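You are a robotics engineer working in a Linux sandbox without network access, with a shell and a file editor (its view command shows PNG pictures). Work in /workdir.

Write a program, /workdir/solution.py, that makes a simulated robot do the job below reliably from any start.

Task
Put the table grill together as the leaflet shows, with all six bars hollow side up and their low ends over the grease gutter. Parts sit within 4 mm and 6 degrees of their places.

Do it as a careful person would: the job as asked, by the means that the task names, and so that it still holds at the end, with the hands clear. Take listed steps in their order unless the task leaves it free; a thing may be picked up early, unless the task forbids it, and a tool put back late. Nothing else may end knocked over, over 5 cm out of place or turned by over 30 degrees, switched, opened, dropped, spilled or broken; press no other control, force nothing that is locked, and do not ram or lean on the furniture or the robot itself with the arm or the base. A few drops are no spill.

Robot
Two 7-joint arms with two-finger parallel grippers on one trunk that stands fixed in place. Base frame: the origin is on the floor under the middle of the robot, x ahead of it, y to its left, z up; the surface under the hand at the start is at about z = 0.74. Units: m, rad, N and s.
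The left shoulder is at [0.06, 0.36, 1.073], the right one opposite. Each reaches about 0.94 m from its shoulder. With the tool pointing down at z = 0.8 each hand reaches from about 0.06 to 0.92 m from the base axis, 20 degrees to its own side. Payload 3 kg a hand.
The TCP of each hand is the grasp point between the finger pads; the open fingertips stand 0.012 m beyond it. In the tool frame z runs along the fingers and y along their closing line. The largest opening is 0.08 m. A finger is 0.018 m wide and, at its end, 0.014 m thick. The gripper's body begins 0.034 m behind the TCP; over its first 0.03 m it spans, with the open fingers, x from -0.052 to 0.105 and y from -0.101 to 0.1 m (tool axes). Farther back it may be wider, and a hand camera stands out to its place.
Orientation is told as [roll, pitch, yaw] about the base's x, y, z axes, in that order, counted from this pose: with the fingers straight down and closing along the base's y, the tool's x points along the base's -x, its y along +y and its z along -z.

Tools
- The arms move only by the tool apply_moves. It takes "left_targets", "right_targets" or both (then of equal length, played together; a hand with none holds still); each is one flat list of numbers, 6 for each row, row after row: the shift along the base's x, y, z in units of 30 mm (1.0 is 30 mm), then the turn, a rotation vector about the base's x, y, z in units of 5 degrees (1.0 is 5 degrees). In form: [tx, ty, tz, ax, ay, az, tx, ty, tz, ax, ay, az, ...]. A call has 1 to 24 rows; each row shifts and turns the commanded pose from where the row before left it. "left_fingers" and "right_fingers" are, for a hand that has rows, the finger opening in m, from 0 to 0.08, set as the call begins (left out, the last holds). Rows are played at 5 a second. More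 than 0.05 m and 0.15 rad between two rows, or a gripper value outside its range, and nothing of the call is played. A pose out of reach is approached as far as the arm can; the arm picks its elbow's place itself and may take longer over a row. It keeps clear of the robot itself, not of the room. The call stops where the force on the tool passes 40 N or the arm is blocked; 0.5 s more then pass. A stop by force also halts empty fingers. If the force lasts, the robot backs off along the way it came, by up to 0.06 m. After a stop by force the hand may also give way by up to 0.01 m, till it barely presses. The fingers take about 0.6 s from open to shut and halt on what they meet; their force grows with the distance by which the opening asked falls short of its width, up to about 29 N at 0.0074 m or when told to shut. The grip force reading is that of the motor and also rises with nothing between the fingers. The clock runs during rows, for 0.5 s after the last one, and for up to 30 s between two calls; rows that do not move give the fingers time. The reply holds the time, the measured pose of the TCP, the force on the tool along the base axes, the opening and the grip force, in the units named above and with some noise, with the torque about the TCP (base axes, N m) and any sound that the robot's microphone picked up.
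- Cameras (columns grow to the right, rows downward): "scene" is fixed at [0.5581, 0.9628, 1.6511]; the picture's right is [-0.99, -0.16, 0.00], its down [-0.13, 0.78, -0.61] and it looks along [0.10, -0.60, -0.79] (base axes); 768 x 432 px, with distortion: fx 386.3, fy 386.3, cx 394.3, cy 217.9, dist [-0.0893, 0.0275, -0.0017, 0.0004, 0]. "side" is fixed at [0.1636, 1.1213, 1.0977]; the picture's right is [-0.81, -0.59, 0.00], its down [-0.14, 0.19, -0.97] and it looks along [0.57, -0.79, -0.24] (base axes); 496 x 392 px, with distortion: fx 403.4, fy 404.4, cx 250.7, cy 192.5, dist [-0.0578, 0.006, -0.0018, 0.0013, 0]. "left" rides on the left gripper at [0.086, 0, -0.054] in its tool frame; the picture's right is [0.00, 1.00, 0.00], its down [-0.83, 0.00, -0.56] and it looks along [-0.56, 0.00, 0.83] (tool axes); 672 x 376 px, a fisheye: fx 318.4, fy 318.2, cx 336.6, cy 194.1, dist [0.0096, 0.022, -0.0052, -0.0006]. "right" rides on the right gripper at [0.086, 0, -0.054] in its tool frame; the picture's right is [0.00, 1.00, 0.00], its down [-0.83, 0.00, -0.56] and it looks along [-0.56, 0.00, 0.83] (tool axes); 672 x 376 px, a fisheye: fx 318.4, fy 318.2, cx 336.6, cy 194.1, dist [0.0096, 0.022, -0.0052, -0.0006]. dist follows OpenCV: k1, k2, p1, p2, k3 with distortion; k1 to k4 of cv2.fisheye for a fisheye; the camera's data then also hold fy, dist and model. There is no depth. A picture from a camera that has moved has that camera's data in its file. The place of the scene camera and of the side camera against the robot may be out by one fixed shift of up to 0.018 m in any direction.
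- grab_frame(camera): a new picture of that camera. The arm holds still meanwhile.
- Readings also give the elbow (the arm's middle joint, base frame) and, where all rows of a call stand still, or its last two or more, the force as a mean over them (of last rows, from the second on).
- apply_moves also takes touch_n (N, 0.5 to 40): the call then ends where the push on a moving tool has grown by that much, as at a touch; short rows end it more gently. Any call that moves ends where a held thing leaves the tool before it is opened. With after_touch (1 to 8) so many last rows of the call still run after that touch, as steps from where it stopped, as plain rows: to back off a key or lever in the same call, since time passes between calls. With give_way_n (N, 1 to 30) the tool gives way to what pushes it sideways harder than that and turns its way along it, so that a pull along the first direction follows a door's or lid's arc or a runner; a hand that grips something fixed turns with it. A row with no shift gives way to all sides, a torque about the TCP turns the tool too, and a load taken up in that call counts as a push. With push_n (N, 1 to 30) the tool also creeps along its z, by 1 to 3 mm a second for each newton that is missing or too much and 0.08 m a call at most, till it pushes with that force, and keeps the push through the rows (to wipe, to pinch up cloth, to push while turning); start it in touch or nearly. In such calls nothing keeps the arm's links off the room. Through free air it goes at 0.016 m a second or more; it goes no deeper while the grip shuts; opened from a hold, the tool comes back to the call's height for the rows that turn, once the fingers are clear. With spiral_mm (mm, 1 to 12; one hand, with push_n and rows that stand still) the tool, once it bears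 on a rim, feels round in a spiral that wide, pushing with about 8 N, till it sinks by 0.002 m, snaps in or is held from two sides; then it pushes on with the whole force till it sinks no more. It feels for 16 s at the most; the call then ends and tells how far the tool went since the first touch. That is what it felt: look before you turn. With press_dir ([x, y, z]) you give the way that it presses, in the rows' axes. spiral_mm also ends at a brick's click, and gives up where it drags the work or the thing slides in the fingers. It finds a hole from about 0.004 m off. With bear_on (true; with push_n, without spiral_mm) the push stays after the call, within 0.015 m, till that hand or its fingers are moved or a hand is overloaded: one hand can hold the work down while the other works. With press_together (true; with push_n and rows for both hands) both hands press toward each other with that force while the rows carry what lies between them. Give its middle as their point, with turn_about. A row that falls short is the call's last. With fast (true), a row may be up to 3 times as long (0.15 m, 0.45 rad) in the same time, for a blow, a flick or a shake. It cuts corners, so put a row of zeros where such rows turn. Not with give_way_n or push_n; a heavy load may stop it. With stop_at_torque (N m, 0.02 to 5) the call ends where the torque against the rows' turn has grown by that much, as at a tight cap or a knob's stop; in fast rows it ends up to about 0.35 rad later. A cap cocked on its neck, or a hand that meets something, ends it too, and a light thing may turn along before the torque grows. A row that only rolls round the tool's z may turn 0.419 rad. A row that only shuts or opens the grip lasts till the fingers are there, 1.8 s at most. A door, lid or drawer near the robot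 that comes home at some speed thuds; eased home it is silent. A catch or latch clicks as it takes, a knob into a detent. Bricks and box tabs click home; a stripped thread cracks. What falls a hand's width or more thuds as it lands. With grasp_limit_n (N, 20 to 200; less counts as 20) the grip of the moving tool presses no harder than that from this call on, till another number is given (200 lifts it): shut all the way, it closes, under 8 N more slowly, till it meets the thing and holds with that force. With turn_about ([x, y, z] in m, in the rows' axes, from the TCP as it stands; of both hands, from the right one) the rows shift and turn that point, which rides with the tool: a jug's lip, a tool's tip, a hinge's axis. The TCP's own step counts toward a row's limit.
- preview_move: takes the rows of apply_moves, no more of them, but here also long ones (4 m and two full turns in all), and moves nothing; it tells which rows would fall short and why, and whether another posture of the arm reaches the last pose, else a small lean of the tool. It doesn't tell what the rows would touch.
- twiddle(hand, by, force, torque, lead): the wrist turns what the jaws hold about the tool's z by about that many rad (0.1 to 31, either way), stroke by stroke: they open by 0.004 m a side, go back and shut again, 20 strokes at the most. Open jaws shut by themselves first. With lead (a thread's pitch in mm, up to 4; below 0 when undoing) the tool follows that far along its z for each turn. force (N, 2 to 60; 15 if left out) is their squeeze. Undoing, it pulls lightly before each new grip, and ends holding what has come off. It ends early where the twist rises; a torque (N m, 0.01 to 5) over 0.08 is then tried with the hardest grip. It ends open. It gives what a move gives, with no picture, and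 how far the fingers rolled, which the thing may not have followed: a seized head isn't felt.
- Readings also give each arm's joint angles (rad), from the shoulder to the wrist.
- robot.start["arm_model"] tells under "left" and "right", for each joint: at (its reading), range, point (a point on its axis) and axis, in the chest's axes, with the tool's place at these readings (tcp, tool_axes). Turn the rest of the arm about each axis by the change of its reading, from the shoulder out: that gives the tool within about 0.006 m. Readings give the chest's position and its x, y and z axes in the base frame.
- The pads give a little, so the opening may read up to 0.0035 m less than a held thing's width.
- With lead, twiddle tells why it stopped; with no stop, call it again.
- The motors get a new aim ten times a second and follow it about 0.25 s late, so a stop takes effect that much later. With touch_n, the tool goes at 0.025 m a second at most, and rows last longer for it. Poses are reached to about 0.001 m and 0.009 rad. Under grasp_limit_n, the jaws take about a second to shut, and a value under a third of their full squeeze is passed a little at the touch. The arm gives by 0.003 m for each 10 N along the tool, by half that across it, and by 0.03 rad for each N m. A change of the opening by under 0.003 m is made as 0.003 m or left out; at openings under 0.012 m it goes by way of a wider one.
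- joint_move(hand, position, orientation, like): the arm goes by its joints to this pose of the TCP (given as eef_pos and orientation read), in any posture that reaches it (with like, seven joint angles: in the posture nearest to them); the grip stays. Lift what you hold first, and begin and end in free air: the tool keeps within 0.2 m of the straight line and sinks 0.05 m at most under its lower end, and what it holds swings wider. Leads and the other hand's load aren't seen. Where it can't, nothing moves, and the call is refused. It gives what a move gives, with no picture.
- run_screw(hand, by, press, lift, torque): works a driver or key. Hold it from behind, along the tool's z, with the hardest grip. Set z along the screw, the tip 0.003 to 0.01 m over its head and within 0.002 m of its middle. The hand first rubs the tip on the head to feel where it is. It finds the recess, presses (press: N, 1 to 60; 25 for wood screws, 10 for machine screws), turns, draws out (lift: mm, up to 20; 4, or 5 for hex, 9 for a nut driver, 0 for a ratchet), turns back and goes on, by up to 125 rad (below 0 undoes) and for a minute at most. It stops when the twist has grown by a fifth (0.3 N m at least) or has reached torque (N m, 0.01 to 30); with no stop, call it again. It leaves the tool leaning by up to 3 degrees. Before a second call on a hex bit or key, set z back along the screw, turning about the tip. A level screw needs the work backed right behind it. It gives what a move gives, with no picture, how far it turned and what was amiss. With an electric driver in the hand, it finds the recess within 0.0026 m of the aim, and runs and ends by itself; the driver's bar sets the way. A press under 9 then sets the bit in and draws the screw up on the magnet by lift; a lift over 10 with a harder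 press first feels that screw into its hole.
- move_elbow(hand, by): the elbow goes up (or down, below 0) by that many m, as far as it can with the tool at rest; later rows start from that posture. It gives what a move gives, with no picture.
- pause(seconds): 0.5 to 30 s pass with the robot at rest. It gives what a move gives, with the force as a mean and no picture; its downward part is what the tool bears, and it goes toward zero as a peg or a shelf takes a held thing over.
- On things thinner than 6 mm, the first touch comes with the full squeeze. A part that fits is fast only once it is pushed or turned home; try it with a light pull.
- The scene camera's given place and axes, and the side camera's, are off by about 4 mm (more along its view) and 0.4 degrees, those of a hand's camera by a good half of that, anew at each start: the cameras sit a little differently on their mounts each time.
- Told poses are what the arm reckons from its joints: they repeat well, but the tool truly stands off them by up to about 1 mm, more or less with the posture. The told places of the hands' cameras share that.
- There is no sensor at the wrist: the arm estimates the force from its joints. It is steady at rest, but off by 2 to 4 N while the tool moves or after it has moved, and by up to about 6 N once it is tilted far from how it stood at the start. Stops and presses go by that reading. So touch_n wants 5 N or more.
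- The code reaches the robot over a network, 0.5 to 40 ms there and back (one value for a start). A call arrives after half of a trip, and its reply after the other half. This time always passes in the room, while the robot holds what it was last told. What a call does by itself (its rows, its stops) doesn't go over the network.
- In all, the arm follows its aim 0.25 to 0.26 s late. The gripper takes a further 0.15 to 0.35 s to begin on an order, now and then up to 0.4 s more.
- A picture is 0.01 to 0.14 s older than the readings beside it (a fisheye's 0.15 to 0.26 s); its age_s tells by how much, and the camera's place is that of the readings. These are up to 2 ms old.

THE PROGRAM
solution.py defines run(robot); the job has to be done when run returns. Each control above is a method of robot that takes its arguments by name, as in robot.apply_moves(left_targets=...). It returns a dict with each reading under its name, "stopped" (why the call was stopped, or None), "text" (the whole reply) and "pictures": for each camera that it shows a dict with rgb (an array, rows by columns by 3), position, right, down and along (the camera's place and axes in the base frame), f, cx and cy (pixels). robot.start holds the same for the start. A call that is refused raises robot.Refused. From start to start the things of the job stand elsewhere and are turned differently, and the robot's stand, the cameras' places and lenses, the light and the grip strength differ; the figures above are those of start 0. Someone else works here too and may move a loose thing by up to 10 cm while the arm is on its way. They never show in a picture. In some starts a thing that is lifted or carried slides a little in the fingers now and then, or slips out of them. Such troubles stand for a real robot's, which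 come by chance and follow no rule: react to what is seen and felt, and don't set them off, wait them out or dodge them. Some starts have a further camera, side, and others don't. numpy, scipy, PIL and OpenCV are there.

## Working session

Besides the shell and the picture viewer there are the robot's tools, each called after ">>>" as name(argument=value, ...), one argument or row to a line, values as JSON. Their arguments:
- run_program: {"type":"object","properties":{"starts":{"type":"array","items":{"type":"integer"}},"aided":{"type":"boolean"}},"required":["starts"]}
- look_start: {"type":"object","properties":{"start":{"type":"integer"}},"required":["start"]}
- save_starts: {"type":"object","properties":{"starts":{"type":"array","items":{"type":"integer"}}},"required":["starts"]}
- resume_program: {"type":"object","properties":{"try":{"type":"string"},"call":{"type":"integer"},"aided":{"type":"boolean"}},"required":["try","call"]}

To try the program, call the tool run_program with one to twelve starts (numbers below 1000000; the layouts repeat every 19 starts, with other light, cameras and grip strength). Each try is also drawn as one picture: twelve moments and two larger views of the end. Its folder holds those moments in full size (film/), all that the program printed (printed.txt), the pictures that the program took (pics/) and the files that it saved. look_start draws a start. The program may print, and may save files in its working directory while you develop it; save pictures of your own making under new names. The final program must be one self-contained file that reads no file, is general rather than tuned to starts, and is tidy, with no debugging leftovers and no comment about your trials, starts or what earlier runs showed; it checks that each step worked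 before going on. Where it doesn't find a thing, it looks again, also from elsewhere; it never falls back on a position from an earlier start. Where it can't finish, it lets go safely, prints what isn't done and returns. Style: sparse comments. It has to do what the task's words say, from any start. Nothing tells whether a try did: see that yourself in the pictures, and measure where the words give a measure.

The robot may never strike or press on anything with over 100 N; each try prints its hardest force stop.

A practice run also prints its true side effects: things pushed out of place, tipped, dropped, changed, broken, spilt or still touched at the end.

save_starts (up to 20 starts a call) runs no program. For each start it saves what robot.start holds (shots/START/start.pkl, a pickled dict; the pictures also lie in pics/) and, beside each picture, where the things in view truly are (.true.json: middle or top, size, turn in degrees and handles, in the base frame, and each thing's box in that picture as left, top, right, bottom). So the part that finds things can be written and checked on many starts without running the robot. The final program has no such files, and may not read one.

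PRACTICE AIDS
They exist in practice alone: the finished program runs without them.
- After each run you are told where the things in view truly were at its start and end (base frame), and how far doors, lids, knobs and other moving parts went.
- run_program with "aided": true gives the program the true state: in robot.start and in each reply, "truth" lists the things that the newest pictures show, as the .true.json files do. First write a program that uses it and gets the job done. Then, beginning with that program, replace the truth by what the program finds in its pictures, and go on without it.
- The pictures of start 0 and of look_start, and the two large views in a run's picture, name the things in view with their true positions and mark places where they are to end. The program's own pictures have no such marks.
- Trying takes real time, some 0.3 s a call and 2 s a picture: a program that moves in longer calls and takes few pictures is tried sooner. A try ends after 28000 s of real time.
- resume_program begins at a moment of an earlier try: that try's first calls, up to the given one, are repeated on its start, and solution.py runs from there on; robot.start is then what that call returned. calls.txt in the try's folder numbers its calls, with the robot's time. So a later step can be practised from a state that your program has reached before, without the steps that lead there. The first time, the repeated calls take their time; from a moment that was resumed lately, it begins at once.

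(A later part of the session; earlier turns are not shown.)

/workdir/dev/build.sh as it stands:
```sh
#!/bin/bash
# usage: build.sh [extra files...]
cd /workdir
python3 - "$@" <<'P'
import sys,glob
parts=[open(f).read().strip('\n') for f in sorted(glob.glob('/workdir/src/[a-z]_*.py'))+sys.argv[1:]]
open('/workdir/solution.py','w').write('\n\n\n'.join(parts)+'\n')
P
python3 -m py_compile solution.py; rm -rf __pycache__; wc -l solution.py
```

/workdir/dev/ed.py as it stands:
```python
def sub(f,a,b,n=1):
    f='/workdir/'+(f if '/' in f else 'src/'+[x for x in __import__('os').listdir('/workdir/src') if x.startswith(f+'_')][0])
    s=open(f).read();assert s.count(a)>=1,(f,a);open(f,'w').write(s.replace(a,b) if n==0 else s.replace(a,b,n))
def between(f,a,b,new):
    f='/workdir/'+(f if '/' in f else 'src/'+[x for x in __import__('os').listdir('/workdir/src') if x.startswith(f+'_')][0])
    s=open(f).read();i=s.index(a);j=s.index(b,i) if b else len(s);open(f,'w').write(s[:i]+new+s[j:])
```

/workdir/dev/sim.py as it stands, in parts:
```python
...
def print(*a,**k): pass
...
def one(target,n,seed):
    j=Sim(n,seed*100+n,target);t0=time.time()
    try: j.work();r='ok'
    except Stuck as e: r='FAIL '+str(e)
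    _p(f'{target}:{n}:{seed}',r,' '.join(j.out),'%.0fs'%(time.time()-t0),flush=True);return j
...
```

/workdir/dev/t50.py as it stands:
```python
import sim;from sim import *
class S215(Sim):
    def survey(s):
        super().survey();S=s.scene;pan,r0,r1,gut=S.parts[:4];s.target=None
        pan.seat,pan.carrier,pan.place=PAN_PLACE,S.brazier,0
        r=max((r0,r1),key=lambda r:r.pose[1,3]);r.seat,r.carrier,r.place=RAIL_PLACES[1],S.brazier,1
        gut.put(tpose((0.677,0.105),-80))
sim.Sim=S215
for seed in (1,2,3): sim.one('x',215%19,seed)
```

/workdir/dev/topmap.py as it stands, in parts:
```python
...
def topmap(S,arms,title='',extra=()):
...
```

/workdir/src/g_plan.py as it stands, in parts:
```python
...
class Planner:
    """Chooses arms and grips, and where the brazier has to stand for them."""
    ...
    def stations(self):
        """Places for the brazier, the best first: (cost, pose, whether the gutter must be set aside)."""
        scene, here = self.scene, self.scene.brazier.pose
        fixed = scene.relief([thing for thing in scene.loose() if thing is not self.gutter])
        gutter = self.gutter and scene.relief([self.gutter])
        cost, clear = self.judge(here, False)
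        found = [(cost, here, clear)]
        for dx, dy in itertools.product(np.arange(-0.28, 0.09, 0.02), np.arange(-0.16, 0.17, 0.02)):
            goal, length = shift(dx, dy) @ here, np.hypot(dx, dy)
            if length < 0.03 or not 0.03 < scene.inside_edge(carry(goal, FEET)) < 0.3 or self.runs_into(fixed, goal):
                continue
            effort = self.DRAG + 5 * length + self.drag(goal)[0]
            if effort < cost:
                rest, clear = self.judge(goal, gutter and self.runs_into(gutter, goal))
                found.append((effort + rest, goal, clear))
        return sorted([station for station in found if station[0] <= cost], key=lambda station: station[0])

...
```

View /workdir/dev/m1.png

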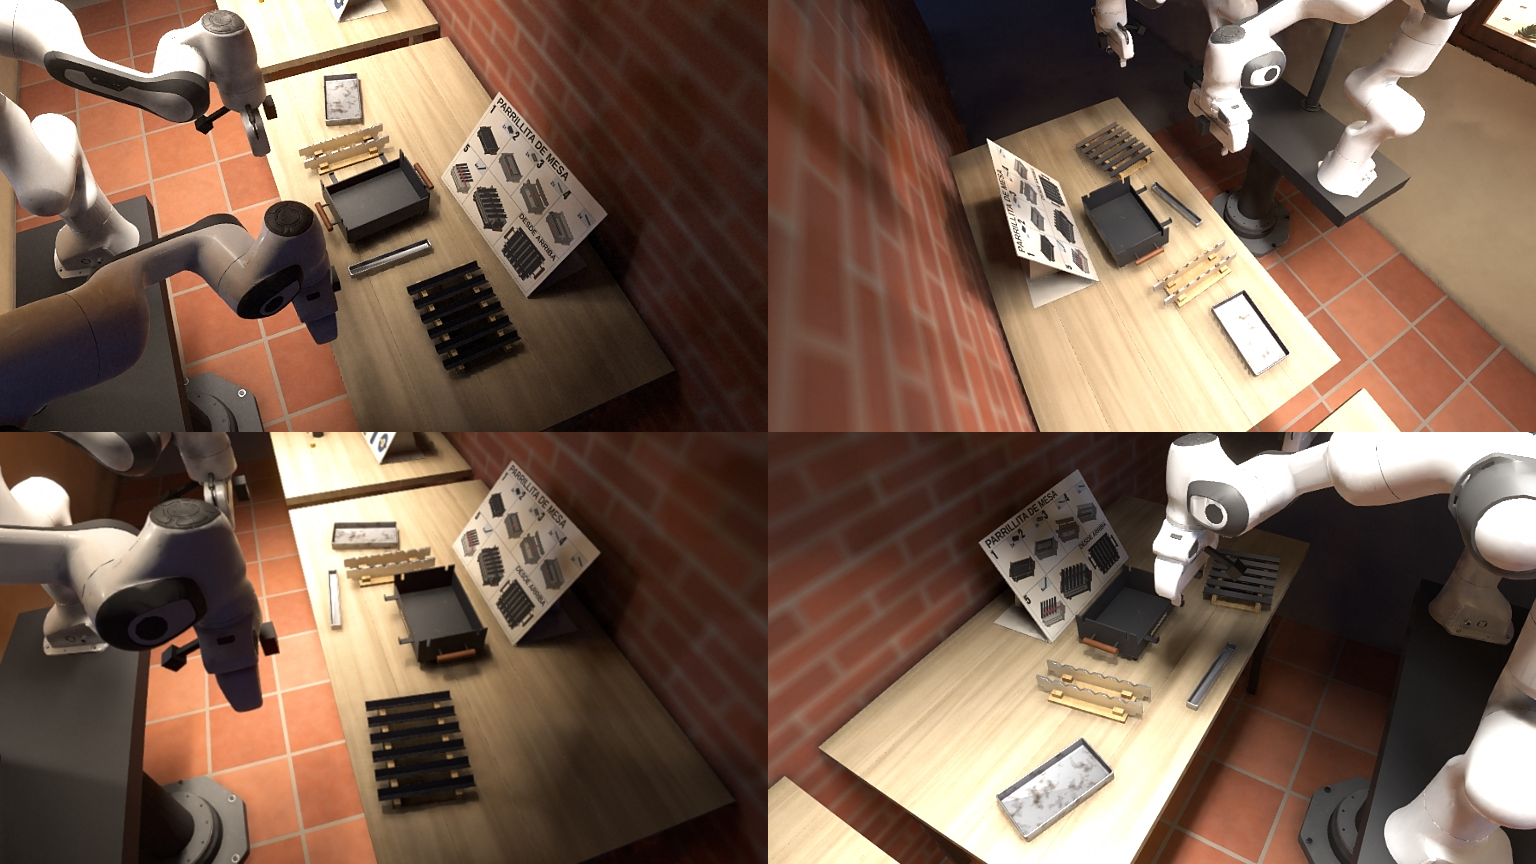

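```bash
cd /workdir/dev; cat > e1.py <<'P'
from ed import *
sub('g','''< 0.3 or self.runs_into''','''< 0.23 or self.runs_into''')
sub('g','''if station[0] <= cost]''','''if station[0] < np.inf]''')
P
python3 e1.py; (OMP_NUM_THREADS=1 python3 t50.py &  OMP_NUM_THREADS=1 python3 sim.py gutter:14:1 brazier:7:1 brazier:14:1; wait); OMP_NUM_THREADS=1 nohup python3 sim.py "gutter,brazier" 2,3,4,5 > o1.txt 2>&1 &
cd /workdir; cat exp/common.py exp/trace.py; dev/build.sh exp/common.py exp/trace.py
```

```text
gutter:14:1 ok c0L r1L r0L [gutter +8 +1] dragL(6,-0) g0L 10s
x:6:1 ok dragL(-2,4) g-L dragL(-2,-6) r0L g0L 13s
brazier:7:1 ok g-L [brazier +0 +5] dragL(-16,-6) c0L r1L r0L g0L dragL(2,6) 11s
x:6:2 ok dragL(-2,4) g-L dragL(-2,-6) r0L g0R 14s
brazier:14:1 ok [brazier +8 +5] c0L dragL(-8,-4) r0L r1L g0L 8s
x:6:3 ok dragL(-2,4) g-L dragL(-2,-6) r0L g0L 13s
np.set_printoptions(suppress=True,precision=1,linewidth=200)
RAIL_SET = joined([(RAIL_STAND, np.eye(4))] + [(RAIL, seat) for seat in RAIL_SEATS])
BAR_SET = joined([(BAR_STAND, np.eye(4))] + [(BAR, seat) for seat in BAR_SEATS])
def yaw_of(T): return np.arctan2(T[1, 0], T[0, 0])
def tpose(c,yaw,z=0.74): return shift(c[0],c[1],z)@turn(z=yaw*DEG)
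def things(robot,cams=('scene',)):
    T=[]
    for c in cams: T+=robot.grab_frame(camera=c).get('truth',[])
    return T
def truelayout(T0):
    T=[]
    for t in T0:
        if not any(o['name']==t['name'] and o['centre']==t['centre'] for o in T): T.append(t)
    g=lambda n:[t for t in T if t['name']==n];L={}
    t=g('table brazier')[0];L['brazier']=tpose(t['centre'],t['yaw'])@shift(y=0.018)
    t=g('coal pan')[0];L['pan']=tpose(t['centre'],t['yaw'])
    t=g('grease gutter')[0];L['gutter']=tpose(t['centre'],t['yaw'])
    r=g('notched rail');L['rails']=tpose(np.mean([t['centre'] for t in r],0),r[0]['yaw'])
    r=g('grill bar');L['bars']=tpose(np.mean([t['centre'] for t in r],0),r[0]['yaw']+90)
    return L
def fmt(T):
    v=to_vector(T);return '%s %s'%((v[:3]/MM).round(1),(v[3:]/DEG).round(1))
def grip(x,y,z,tilt): return shift(x*MM,y*MM,z*MM)@turn(y=tilt*DEG)@DOWNWARD
import json,pickle
LOG=[]
_look=Arm.look
def look(self):
    v=_look(self);LOG.append(dict(arm=self.name,tool=self.pose.tolist(),opening=self.opening,mount=self.mount.tolist()));json.dump(LOG,open('log.json','w'));return v
Arm.look=look
import time,traceback
T0=time.time()
_Fit=Fit.__init__
NAMES={id(BRAZIER):'brazier',id(PAN):'pan',id(GUTTER):'gutter',id(RAIL):'rail',id(BAR):'bar',id(BAR_SET):'barset',id(RAIL_SET):'railset'}
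OUT=open('trace.txt','w')
JOB=[]
NCALL=[0]
def say(*a): print(*a,file=OUT,flush=True)
_whole=Scene.whole
def whole(self,thing,*a):
    s=_whole(self,thing,*a);s.label=NAMES.get(id(thing.shape),thing.name)+'+';return s
Scene.whole=whole
def finit(self,shape,guess,views,doubt,*a,**k):
    _Fit(self,shape,guess,views,doubt,*a,**k)
    name=getattr(shape,'label',None) or NAMES.get(id(shape),'set')
    say('     fit',name,'v',[getattr(v,'n',-1) for v in views],'d',fmt(inv(guess)@self.pose),'sup %.2f n %d'%(self.support,self.count),'m %.2f'%self.merit)
    FITS.append(dict(shape=name.rstrip('+'),views=[getattr(v,'n',-1) for v in views],pose=self.pose.tolist(),support=float(self.support)));json.dump(FITS,open('fits.json','w'))
FITS=[]
Fit.__init__=finit
_look2=Arm.look
def look2(self):
    v=_look2(self);v.n=len(LOG)-1
    if TRUTH:
        LOG[-1]['truth']=[[t['name'],t['centre'],t['yaw'],t.get('tilt'),t.get('foot_top_z')] for t in TRUTH[0]]
        for p in (JOB[0].scene.riders(self) if JOB and JOB[0].scene else []):
            c=[t for t in TRUTH[0] if p.name.split()[-1] in t['name']]
            mid=carry(p.pose,[0,0,p.kind.top/2])
            if c: t=min(c,key=lambda t:np.linalg.norm(t['centre']-mid));c=np.array(t['centre']);say('   truth held',v.n,p.name,(carry(inv(self.pose),c)/MM).round(1),'off',(((c-mid)@p.pose[:3,:3])/MM).round(1),'tilt',t['tilt'],'h',round((t['foot_top_z'][1]-t['foot_top_z'][0])/MM))
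    return v
TRUTH=[]
Arm.look=look2
_play=Arm.play
def play(self,poses,opening=None,touch=None):
    ok=_play(self,poses,opening,touch)
    e=inv(poses[-1])@self.pose
    if not ok or opening is not None or touch or np.linalg.norm(e[:3,3])>0.0015: say('       play',NCALL[0],self.name,'ok' if ok else 'STOP',touch,'miss',fmt(e),'F',FORCE.get(self.name),'w %.1f'%(self.opening/MM))
    return ok
Arm.play=play
def show(x):
    if isinstance(x,Berth): return 'berth(%s %s %s)'%(x.carrier and x.carrier.name,x.place,fmt(x.seat))
    if isinstance(x,list): return str([show(y) for y in x])
    return x.name if hasattr(x,'name') else fmt(x) if isinstance(x,np.ndarray) and x.shape==(4,4) else str(x)[:30]
def snapshot():
    j=JOB[0]
    if j.scene.front is None: return
    S=j.scene;idx={id(t):i for i,t in enumerate(S.things)};idx.update({id(a):a.name for a in j.arms})
    SNAPS.append(dict(v=1,call=NCALL[0],view=len(LOG),front=list(S.front),mounts=[a.mount.tolist() for a in j.arms],things=[dict(seat=None if t.seat is None else t.seat.tolist(),carrier=idx.get(id(t.carrier)),place=t.place,lost=bool(t.lost)) for t in S.things]))
    for k in ('goal','origin'):
        b=getattr(j,k,None);SNAPS[-1][k]=b and [b.seat.tolist(),idx.get(id(b.carrier)),b.place and int(b.place)]
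    r=j.arms[0].robot.start;SNAPS[-1]['extra']=json.loads(json.dumps({k:r[k] for k in ('arm_model','chest position')},default=lambda a:a.tolist()))
    json.dump(SNAPS,open('snaps.json','w'))
SNAPS=[];Q={};FORCE={}
def traced(name):
    f=getattr(Job,name)
    def g(self,*a,**k):
        if not JOB: JOB.append(self)
        say(name,' '.join(show(x) for x in a),'call %d t %.0f cpu %.0f'%(NCALL[0],time.time()-T0,time.process_time()),'q',*[np.round(q,1) for q in Q.values()]);snapshot()
        try: return f(self,*a,**k)
        except (Trouble,Stuck) as e:
            if not hasattr(e,'said'): e.said=1;say('!!',type(e).__name__,e)
            raise
        finally:
            if name=='inspect':
                for p in a[1]:
                    if p.place is not None: say('  => error',p.name,p.place,fmt(min((inv(p.kind.places[p.place])@p.seat@h for h in HALF_TURNS),key=lambda T:-T[0,0])))
    setattr(Job,name,g)
for n in ('survey','find','pick','place','let_go','inspect','drag','arrange','finish','nudge','adjust','hand_over','put_back'):
    if hasattr(Job,n): traced(n)
class Spy:
    def __init__(s,r): s.r=r;s.start=r.start;s.Refused=r.Refused
    def __getattr__(s,n):
        f=getattr(s.r,n)
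        def g(**k):
            NCALL[0]+=1;r=f(**k)
            if 'truth' in r and n=='grab_frame': TRUTH[:]=[r['truth']]
            Q.update({a:r[a+'_joint angles'] for a in ('left','right') if a+'_joint angles' in r})
            FORCE.update({a:np.array(r[a+'_contact_force']) for a in ('left','right') if a+'_contact_force' in r})
            if r.get('stopped'): say('       stopped',NCALL[0],str(r['stopped'])[:200])
            for l in r.get('text','').split('\n'):
                if any(w in l.lower() for w in ('sound','thud','click','hear','short')): say('       text',NCALL[0],l[:200])
            return r
        return g
_run=run
def run(robot):
    try: _run(Spy(robot))
    except Exception: say(traceback.format_exc());print(traceback.format_exc()[-300:])
    print('real %.0f cpu %.0f'%(time.time()-T0,time.process_time()))
1604 solution.py
```

>>> run_program(
  starts=[215,216,169,170,171,172],
  aided=true,
)

```text
start 215: the program ran to its end; ended at 546 s after 277 calls; force stops 0; side effects: none; picture: runs/041_start215/film.png
truly, at the start (base frame, m): table brazier middle [0.789, 0.171, 0.789], turned -89.0 degrees; coal pan middle [0.681, 0.626, 0.754], turned -92.0 degrees; grease gutter middle [0.622, 0.167, 0.75], turned -78.0 degrees; notched rail middle [0.708, 0.441, 0.771], turned 5.0 degrees; notched rail middle [0.712, 0.391, 0.771], turned 5.0 degrees; grill bar middle [0.665, -0.055, 0.769], turned -78.0 degrees; grill bar middle [0.673, -0.095, 0.769], turned -78.0 degrees; grill bar middle [0.682, -0.134, 0.769], turned -78.0 degrees; grill bar middle [0.69, -0.173, 0.769], turned -78.0 degrees; grill bar middle [0.698, -0.212, 0.769], turned -78.0 degrees; grill bar middle [0.707, -0.251, 0.769], turned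 -78.0 degrees; notched block middle [0.686, -0.153, 0.754], turned -78.0 degrees; slotted block middle [0.71, 0.416, 0.752], turned -85.0 degrees
truly, at the end (base frame, m): table brazier middle [0.609, 0.172, 0.789], turned -89.0 degrees; coal pan middle [0.627, 0.172, 0.778], turned -89.0 degrees; grease gutter middle [0.528, 0.169, 0.808], turned -89.0 degrees; notched rail middle [0.567, 0.171, 0.823], turned -89.0 degrees; notched rail middle [0.687, 0.174, 0.831], turned -89.0 degrees; grill bar middle [0.611, 0.262, 0.846], turned -89.0 degrees; grill bar middle [0.613, 0.226, 0.846], turned -89.0 degrees; grill bar middle [0.614, 0.19, 0.846], turned -89.0 degrees; grill bar middle [0.615, 0.118, 0.846], turned -89.0 degrees; grill bar middle [0.616, 0.082, 0.846], turned -89.0 degrees; grill bar middle [0.615, 0.154, 0.846], turned -89.0 degrees
The grill is put together.
real 732 cpu 52

start 216: the program ran to its end; ended at 544 s after 277 calls; force stops 0; side effects: none; picture: runs/041_start216/film.png
truly, at the start (base frame, m): table brazier middle [0.899, 0.104, 0.789], turned -93.0 degrees; coal pan middle [0.833, 0.521, 0.754], turned 164.0 degrees; grease gutter middle [0.684, 0.273, 0.75], turned -99.0 degrees; notched rail middle [0.864, 0.37, 0.771], turned -4.0 degrees; notched rail middle [0.861, 0.32, 0.771], turned -4.0 degrees; grill bar middle [0.773, -0.115, 0.769], turned -98.0 degrees; grill bar middle [0.767, -0.155, 0.769], turned -98.0 degrees; grill bar middle [0.762, -0.194, 0.769], turned -98.0 degrees; grill bar middle [0.756, -0.234, 0.769], turned -98.0 degrees; grill bar middle [0.751, -0.274, 0.769], turned -98.0 degrees; grill bar middle [0.746, -0.313, 0.769], turned -98.0 degrees; notched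 block middle [0.759, -0.214, 0.754], turned -98.0 degrees
truly, at the end (base frame, m): table brazier middle [0.722, 0.143, 0.789], turned -93.0 degrees; coal pan middle [0.74, 0.142, 0.778], turned 88.0 degrees; grease gutter middle [0.64, 0.146, 0.808], turned 87.0 degrees; notched rail middle [0.799, 0.139, 0.831], turned -93.0 degrees; notched rail middle [0.68, 0.145, 0.823], turned 87.0 degrees; grill bar middle [0.731, 0.232, 0.846], turned -93.0 degrees; grill bar middle [0.724, 0.089, 0.846], turned -93.0 degrees; grill bar middle [0.723, 0.053, 0.846], turned -93.0 degrees; grill bar middle [0.726, 0.125, 0.846], turned -93.0 degrees; grill bar middle [0.728, 0.161, 0.846], turned -93.0 degrees; grill bar middle [0.73, 0.197, 0.846], turned -93.0 degrees
The grill is put together.
real 717 cpu 50

start 169: the program ran to its end; ended at 554 s after 279 calls; force stops 0; side effects: none; picture: runs/041_start169/film.png
truly, at the start (base frame, m): table brazier middle [0.769, 0.052, 0.789], turned -92.0 degrees; coal pan middle [0.765, 0.523, 0.754], turned 100.0 degrees; grease gutter middle [0.581, 0.12, 0.75], turned 95.0 degrees; notched rail middle [0.803, 0.313, 0.771], turned 3.0 degrees; notched rail middle [0.805, 0.263, 0.771], turned 3.0 degrees; grill bar middle [0.758, -0.184, 0.769], turned -98.0 degrees; grill bar middle [0.753, -0.224, 0.769], turned -98.0 degrees; grill bar middle [0.747, -0.263, 0.769], turned -98.0 degrees; grill bar middle [0.742, -0.303, 0.769], turned -98.0 degrees; grill bar middle [0.737, -0.343, 0.769], turned -98.0 degrees; grill bar middle [0.731, -0.382, 0.769], turned -98.0 degrees; notched block middle [0.745, -0.283, 0.754], turned -98.0 degrees; slotted block middle [0.804, 0.288,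 0.752], turned -87.0 degrees
truly, at the end (base frame, m): table brazier middle [0.672, 0.048, 0.789], turned -93.0 degrees; coal pan middle [0.689, 0.047, 0.778], turned 87.0 degrees; grease gutter middle [0.591, 0.051, 0.808], turned 88.0 degrees; notched rail middle [0.63, 0.05, 0.823], turned -93.0 degrees; notched rail middle [0.75, 0.044, 0.831], turned -93.0 degrees; grill bar middle [0.675, -0.006, 0.846], turned 87.0 degrees; grill bar middle [0.679, 0.102, 0.846], turned -93.0 degrees; grill bar middle [0.673, -0.042, 0.846], turned -93.0 degrees; grill bar middle [0.681, 0.138, 0.846], turned -93.0 degrees; grill bar middle [0.678, 0.066, 0.846], turned -93.0 degrees; grill bar middle [0.677, 0.03, 0.846], turned -93.0 degrees
The grill is put together.
real 732 cpu 54

start 170: the program ran to its end; ended at 573 s after 291 calls; force stops 0; side effects: none; picture: runs/041_start170/film.png
truly, at the start (base frame, m): table brazier middle [0.813, 0.073, 0.789], turned -102.0 degrees; coal pan middle [0.852, 0.469, 0.754], turned 21.0 degrees; grease gutter middle [0.639, 0.054, 0.75], turned 83.0 degrees; notched rail middle [0.74, 0.34, 0.771], turned 0.0 degrees; notched rail middle [0.74, 0.29, 0.771], turned 0.0 degrees; grill bar middle [0.806, -0.187, 0.769], turned -116.0 degrees; grill bar middle [0.789, -0.223, 0.769], turned -116.0 degrees; grill bar middle [0.771, -0.259, 0.769], turned -116.0 degrees; grill bar middle [0.753, -0.295, 0.769], turned -116.0 degrees; grill bar middle [0.736, -0.331, 0.769], turned -116.0 degrees; grill bar middle [0.718, -0.366, 0.769], turned -116.0 degrees; notched block middle [0.762, -0.277, 0.754], turned -116.0 degrees
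truly, at the end (base frame, m): table brazier middle [0.675, 0.041, 0.789], turned -101.0 degrees; coal pan middle [0.692, 0.037, 0.778], turned 79.0 degrees; grease gutter middle [0.595, 0.057, 0.808], turned 79.0 degrees; notched rail middle [0.634, 0.049, 0.823], turned -101.0 degrees; notched rail middle [0.751, 0.026, 0.831], turned -101.0 degrees; grill bar middle [0.696, 0.129, 0.846], turned -101.0 degrees; grill bar middle [0.676, 0.023, 0.846], turned -101.0 degrees; grill bar middle [0.662, -0.048, 0.846], turned -101.0 degrees; grill bar middle [0.69, 0.093, 0.846], turned -101.0 degrees; grill bar middle [0.669, -0.012, 0.846], turned -101.0 degrees; grill bar middle [0.683, 0.058, 0.846], turned -101.0 degrees
The grill is put together.
real 759 cpu 54

start 171: the program ran to its end; ended at 552 s after 288 calls; force stops 0; side effects: none; picture: runs/041_start171/film.png
truly, at the start (base frame, m): table brazier middle [0.767, 0.216, 0.789], turned -84.0 degrees; coal pan middle [0.732, 0.678, 0.754], turned 143.0 degrees; grease gutter middle [0.57, 0.243, 0.75], turned -99.0 degrees; notched rail middle [0.802, 0.503, 0.771], turned 9.0 degrees; notched rail middle [0.81, 0.454, 0.771], turned 9.0 degrees; grill bar middle [0.696, -0.001, 0.769], turned -88.0 degrees; grill bar middle [0.697, -0.041, 0.769], turned -88.0 degrees; grill bar middle [0.698, -0.081, 0.769], turned -88.0 degrees; grill bar middle [0.699, -0.121, 0.769], turned -88.0 degrees; grill bar middle [0.701, -0.161, 0.769], turned -88.0 degrees; grill bar middle [0.702, -0.201, 0.769], turned -88.0 degrees; notched block middle [0.699, -0.101, 0.754], turned -88.0 degrees
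truly, at the end (base frame, m): table brazier middle [0.767, 0.216, 0.789], turned -84.0 degrees; coal pan middle [0.785, 0.219, 0.778], turned 96.0 degrees; grease gutter middle [0.686, 0.207, 0.808], turned 96.0 degrees; notched rail middle [0.845, 0.224, 0.831], turned -84.0 degrees; notched rail middle [0.725, 0.212, 0.823], turned -84.0 degrees; grill bar middle [0.771, 0.235, 0.846], turned -84.0 degrees; grill bar middle [0.777, 0.163, 0.846], turned -84.0 degrees; grill bar middle [0.776, 0.199, 0.846], turned -84.0 degrees; grill bar middle [0.767, 0.271, 0.846], turned -84.0 degrees; grill bar middle [0.763, 0.306, 0.846], turned -84.0 degrees; grill bar middle [0.782, 0.127, 0.846], turned -84.0 degrees
Trying again: the coal pan is no longer where it was.
The grill is put together.
real 723 cpu 55

start 172: the program ran to its end; ended at 590 s after 292 calls; force stops 0; side effects: none; picture: runs/041_start172/film.png
truly, at the start (base frame, m): table brazier middle [0.752, 0.23, 0.789], turned -174.0 degrees; coal pan middle [0.796, 0.633, 0.754], turned -105.0 degrees; grease gutter middle [0.732, 0.046, 0.75], turned -179.0 degrees; notched rail middle [0.737, 0.452, 0.771], turned 1.0 degrees; notched rail middle [0.738, 0.402, 0.771], turned 1.0 degrees; grill bar middle [0.83, -0.066, 0.769], turned -88.0 degrees; grill bar middle [0.831, -0.106, 0.769], turned -88.0 degrees; grill bar middle [0.832, -0.146, 0.769], turned -88.0 degrees; grill bar middle [0.833, -0.186, 0.769], turned -88.0 degrees; grill bar middle [0.834, -0.226, 0.769], turned -88.0 degrees; grill bar middle [0.836, -0.266, 0.769], turned -88.0 degrees; notched block middle [0.833, -0.166, 0.754], turned -88.0 degrees; slotted block middle [0.737, 0.427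, 0.752], turned -89.0 degrees
truly, at the end (base frame, m): table brazier middle [0.678, 0.152, 0.789], turned -174.0 degrees; coal pan middle [0.679, 0.134, 0.778], turned -174.0 degrees; grease gutter middle [0.67, 0.232, 0.808], turned -174.0 degrees; notched rail middle [0.674, 0.194, 0.823], turned 6.0 degrees; notched rail middle [0.687, 0.075, 0.831], turned 6.0 degrees; grill bar middle [0.768, 0.156, 0.846], turned -174.0 degrees; grill bar middle [0.697, 0.149, 0.846], turned 6.0 degrees; grill bar middle [0.732, 0.153, 0.846], turned 6.0 degrees; grill bar middle [0.661, 0.145, 0.846], turned 6.0 degrees; grill bar middle [0.625, 0.14, 0.846], turned 6.0 degrees; grill bar middle [0.589, 0.137, 0.846], turned 6.0 degrees
Trying again: the gutter is no longer where it was.
The grill is put together.
real 752 cpu 61
```

```bash
cd /workdir; cat dev/grade.py; python3 dev/grade.py 041; cat dev/grade2.py; head -c 600 dev/end037.txt; grep -c . dev/o1.txt; grep FAIL dev/o1.txt; grep -h '!!' runs/041*/trace.txt
```

```text
"""grade.py RUN : errors of the parts in the brazier's frame, from the truth logged in aided runs"""
import sys,glob,json,re,numpy as np
for d in sorted(glob.glob('runs/%s*'%sys.argv[1])):
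    L=[l for l in json.load(open(d+'/log.json')) if 'truth' in l]
    tr=open(d+'/trace.txt').read()
    note=' | '.join(l[3:] for l in tr.split('\n') if l.startswith('!!'))
    extra=' '.join('%s%d'%(k,len(re.findall('^'+k,tr,re.M))-5*(k=='find')) for k in ('drag','nudge','adjust','find','put_back','hand_over') if len(re.findall('^'+k,tr,re.M))>5*(k=='find'))
    if not L: print(d[5:],extra,note);continue
    T=L[-1]['truth'];g=lambda n:[t for t in T if n in t[0] and 'block' not in t[0]]
    if not g('brazier') or len(g('bar'))<6 or not g('pan') or not g('gutter'): print(d[5:],'incomplete',extra,note);continue
    b=g('brazier')[0];a=np.radians(b[2])
    bars=np.array([t[1] for t in g('bar')])[:,:2];u=np.linalg.svd(bars-bars.mean(0))[2][0];a2=np.arctan2(u[1],u[0])
    R=np.array([[np.cos(a),np.sin(a)],[-np.sin(a),np.cos(a)]])
    loc=lambda t:np.r_[R@(np.array(t[1][:2])-b[1][:2])*1000-[0,18],t[1][2]*1000]
    f=lambda v:'(%s)'%','.join('%.0f'%x for x in v)
    E={'pan':[loc(g('pan')[0])-[0,0,778]],'gut':[loc(g('gutter')[0])-[0,-99.5,808]],'rail':[loc(t)-([0,60,831] if loc(t)[1]>0 else [0,-60,823]) for t in g('rail')]}
    E['bar']=[v-[x,-12,846] for v,x in zip(sorted((loc(t) for t in g('bar')),key=lambda v:v[0]),np.linspace(-90,90,6))]
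    worst=max(np.linalg.norm(e) for v in E.values() for e in v)
    print(d[5:],'worst %.1f'%worst,'pan',f(E['pan'][0]),'gut',f(E['gut'][0]),'rail',*map(f,E['rail']),'bar y',f([e[1] for e in E['bar']]),extra,note)
041_start169 worst 1.9 pan (0,-1,0) gut (1,0,0) rail (0,-0,0) (-0,0,0) bar y (-2,-2,-1,-0,-0,-0) drag1 
041_start170 worst 2.2 pan (1,-1,0) gut (-0,-0,0) rail (-0,0,0) (0,-1,0) bar y (-2,-1,-1,-2,-2,-2) drag1 adjust1 
041_start171 worst 1.6 pan (-1,0,0) gut (0,0,0) rail (0,0,0) (-0,-0,0) bar y (-1,-0,-0,1,-2,-0) nudge2 find1 Trouble the coal pan is no longer where it was
041_start172 worst 1.4 pan (1,0,0) gut (-0,1,0) rail (-0,-0,0) (-1,-0,0) bar y (-1,-1,-1,-1,0,-0) drag1 find1 Trouble the gutter is no longer where it was
041_start215 worst 2.4 pan (0,-0,0) gut (2,0,0) rail (0,-0,0) (-1,0,0) bar y (-2,-1,-1,-0,-1,-1) drag1 
041_start216 worst 1.8 pan (0,0,0) gut (1,-1,0) rail (-0,-1,0) (0,-0,0) bar y (-2,-1,-1,-1,-1,-0) drag1 
"""grade2.py FILE: lines 'start: brazier x y yaw | pan x y z yaw | gutter ... | rails ... | bars ...' in mm, degrees"""
import sys,numpy as np
for line in open(sys.argv[1]):
    if not line.strip(): continue
    s,rest=line.split(':');G=[np.array(g.split(),float) for g in rest.split('|')]
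    b=G[0];pan,gut,rails,bars=(g.reshape(-1,4) for g in G[1:])
    # the yaw is told to 1 degree only: take the value within that rounding which the rails and bars agree with
    def errs(yaw):
        a=np.radians(yaw);R=np.array([[np.cos(a),np.sin(a)],[-np.sin(a),np.cos(a)]])
        loc=lambda t:np.r_[R@(t[:2]-b[:2])-[0,18],t[2]]
        E={'pan':[loc(pan[0])-[0,0,778]],'gut':[loc(gut[0])-[0,-99.5,808]],'rail':[loc(t)-([0,60,831] if loc(t)[1]>0 else [0,-60,823]) for t in rails]}
        E['bar']=[v-[x,-12,846] for v,x in zip(sorted((loc(t) for t in bars),key=lambda v:v[0]),np.linspace(-90,90,6))]
        return E
    worst=lambda E:max(np.linalg.norm(e) for v in E.values() for e in v)
    E=errs(b[2]);W=[worst(errs(b[2]+d)) for d in np.linspace(-.5,.5,11)]
    yaws=np.r_[pan[:,3],gut[:,3],rails[:,3],bars[:,3]];dy=np.abs((yaws-b[2]+90)%180-90).max()
    print(s,'n',len(rails),len(bars),'worst %.1f mm (%.1f-%.1f)'%(worst(E),min(W),max(W)),'yaw %.0f'%dy,{k:round(float(max(np.linalg.norm(e) for e in v)),1) for k,v in E.items()})
200: 704 207 81 | 686 209 778 -99 | 784 193 808 -99 | 627 220 831 -99 746 200 823 -99 | 707 261 846 -99 713 297 846 -99 695 190 846 -99 701 226 846 -99 690 155 846 -99 685 119 846 -99
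201: 737 90 -90 | 754 91 778 -90 | 656 89 808 -90 | 814 90 831 -90 695 90 823 -90 | 743 0 846 -90 742 36 846 -90 741 72 846 -90 742 108 846 -90 741 144 846 -90 742 180 846 -90
202: 744 247 -92 | 762 246 778 87 | 663 249 808 -92 | 702 248 823 -92 822 244 831 -93 | 750 264 846 -92 747 192 846 -92 748 228 846 -92 750 300 846 -92 753 336 846 -92 746 157 846 -92
203: 739 86 -86 | 757 87 778 94 | 658 81 808 -86 | 817 963
gutter:16:2 FAIL no arm can take a rail to its place [gutter +8 +2] c0L r1L 9s
gutter:6:3 FAIL no arm can take a rail to its place [gutter +7 +2] c0L r1L 10s
!! Trouble the coal pan is no longer where it was
!! Trouble the gutter is no longer where it was
```

```bash
cd /workdir/dev; cat > t49.py <<'P'
import sim;from sim import *;from topmap import topmap
ims=[]
for a in sys.argv[1:]:
    t,n,seed=a.split(':');j=one(t,int(n),int(seed));ims.append(topmap(j.scene,j.arms,a))
    P=Planner(j.scene,j.arms);st=P.stations();print=sim._p
    print([(round(float(c),1),((g-j.scene.brazier.pose)[:2,3]*100).round().tolist(),bool(cl)) for c,g,cl in st[:8]],len(st),P.gutter and P.clearing)
while len(ims)%2: ims.append(ims[0]*0)
cv2.imwrite('m1.png',np.vstack([np.hstack(ims[i:i+2]) for i in range(0,len(ims),2)]))
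P
OMP_NUM_THREADS=1 python3 t49.py gutter:16:2 gutter:6:3; grep -c . o1.txt; grep FAIL o1.txt
```

```text
gutter:16:2 FAIL no arm can take a rail to its place [gutter +8 +2] c0L r1L 8s
[(5608.4, [0.0, 0.0], False)] 1 inf
gutter:6:3 FAIL no arm can take a rail to its place [gutter +7 +2] c0L r1L 9s
[(5609.8, [0.0, 0.0], False), (5612.2, [0.0, -4.0], False), (5614.5, [0.0, 4.0], False), (5618.1, [0.0, -6.0], False)] 4 inf
65
gutter:16:2 FAIL no arm can take a rail to its place [gutter +8 +2] c0L r1L 9s
gutter:6:3 FAIL no arm can take a rail to its place [gutter +7 +2] c0L r1L 10s
```

View /workdir/dev/m1.png

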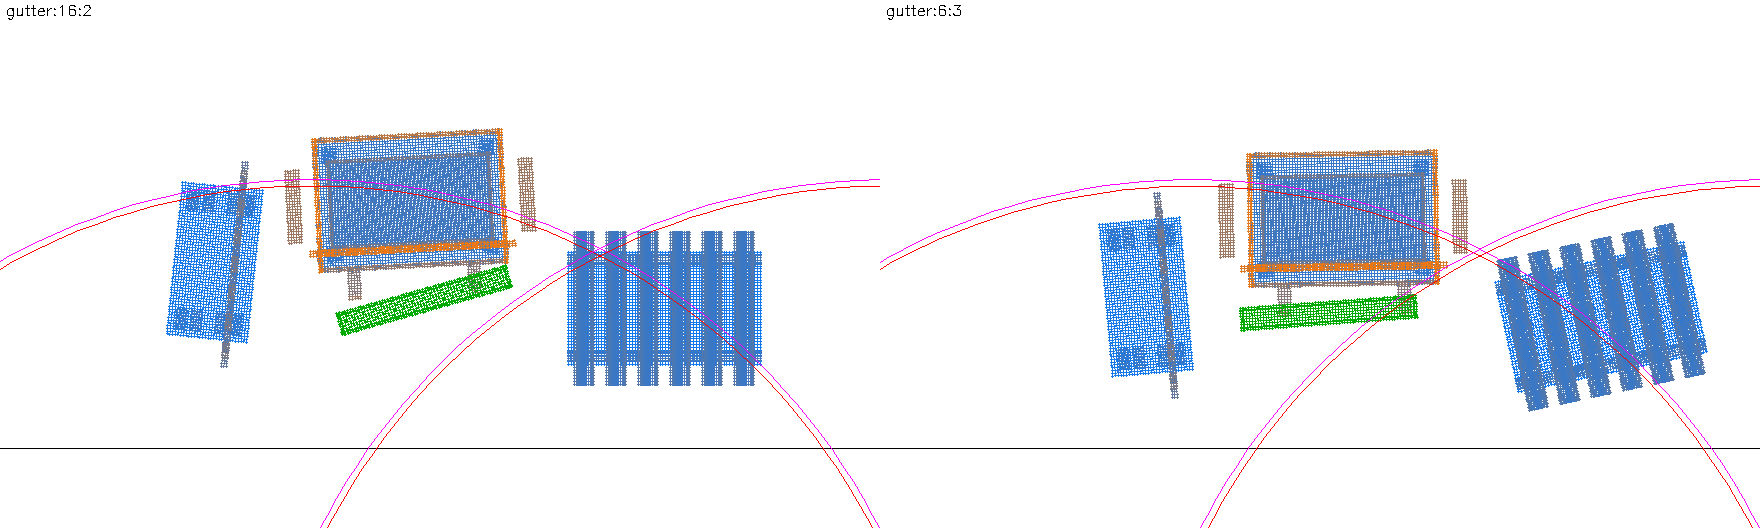

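```bash
cd /workdir; dev/build.sh; cp solution.py dev/final_v2.py; awk 'length>120' solution.py; python3 -m pyflakes solution.py 2>&1 | head; grep -c . dev/o1.txt; grep FAIL dev/o1.txt
```

```text
1484 solution.py
python3.13: No module named pyflakes
71
gutter:16:2 FAIL no arm can take a rail to its place [gutter +8 +2] c0L r1L 9s
gutter:6:3 FAIL no arm can take a rail to its place [gutter +7 +2] c0L r1L 10s
```

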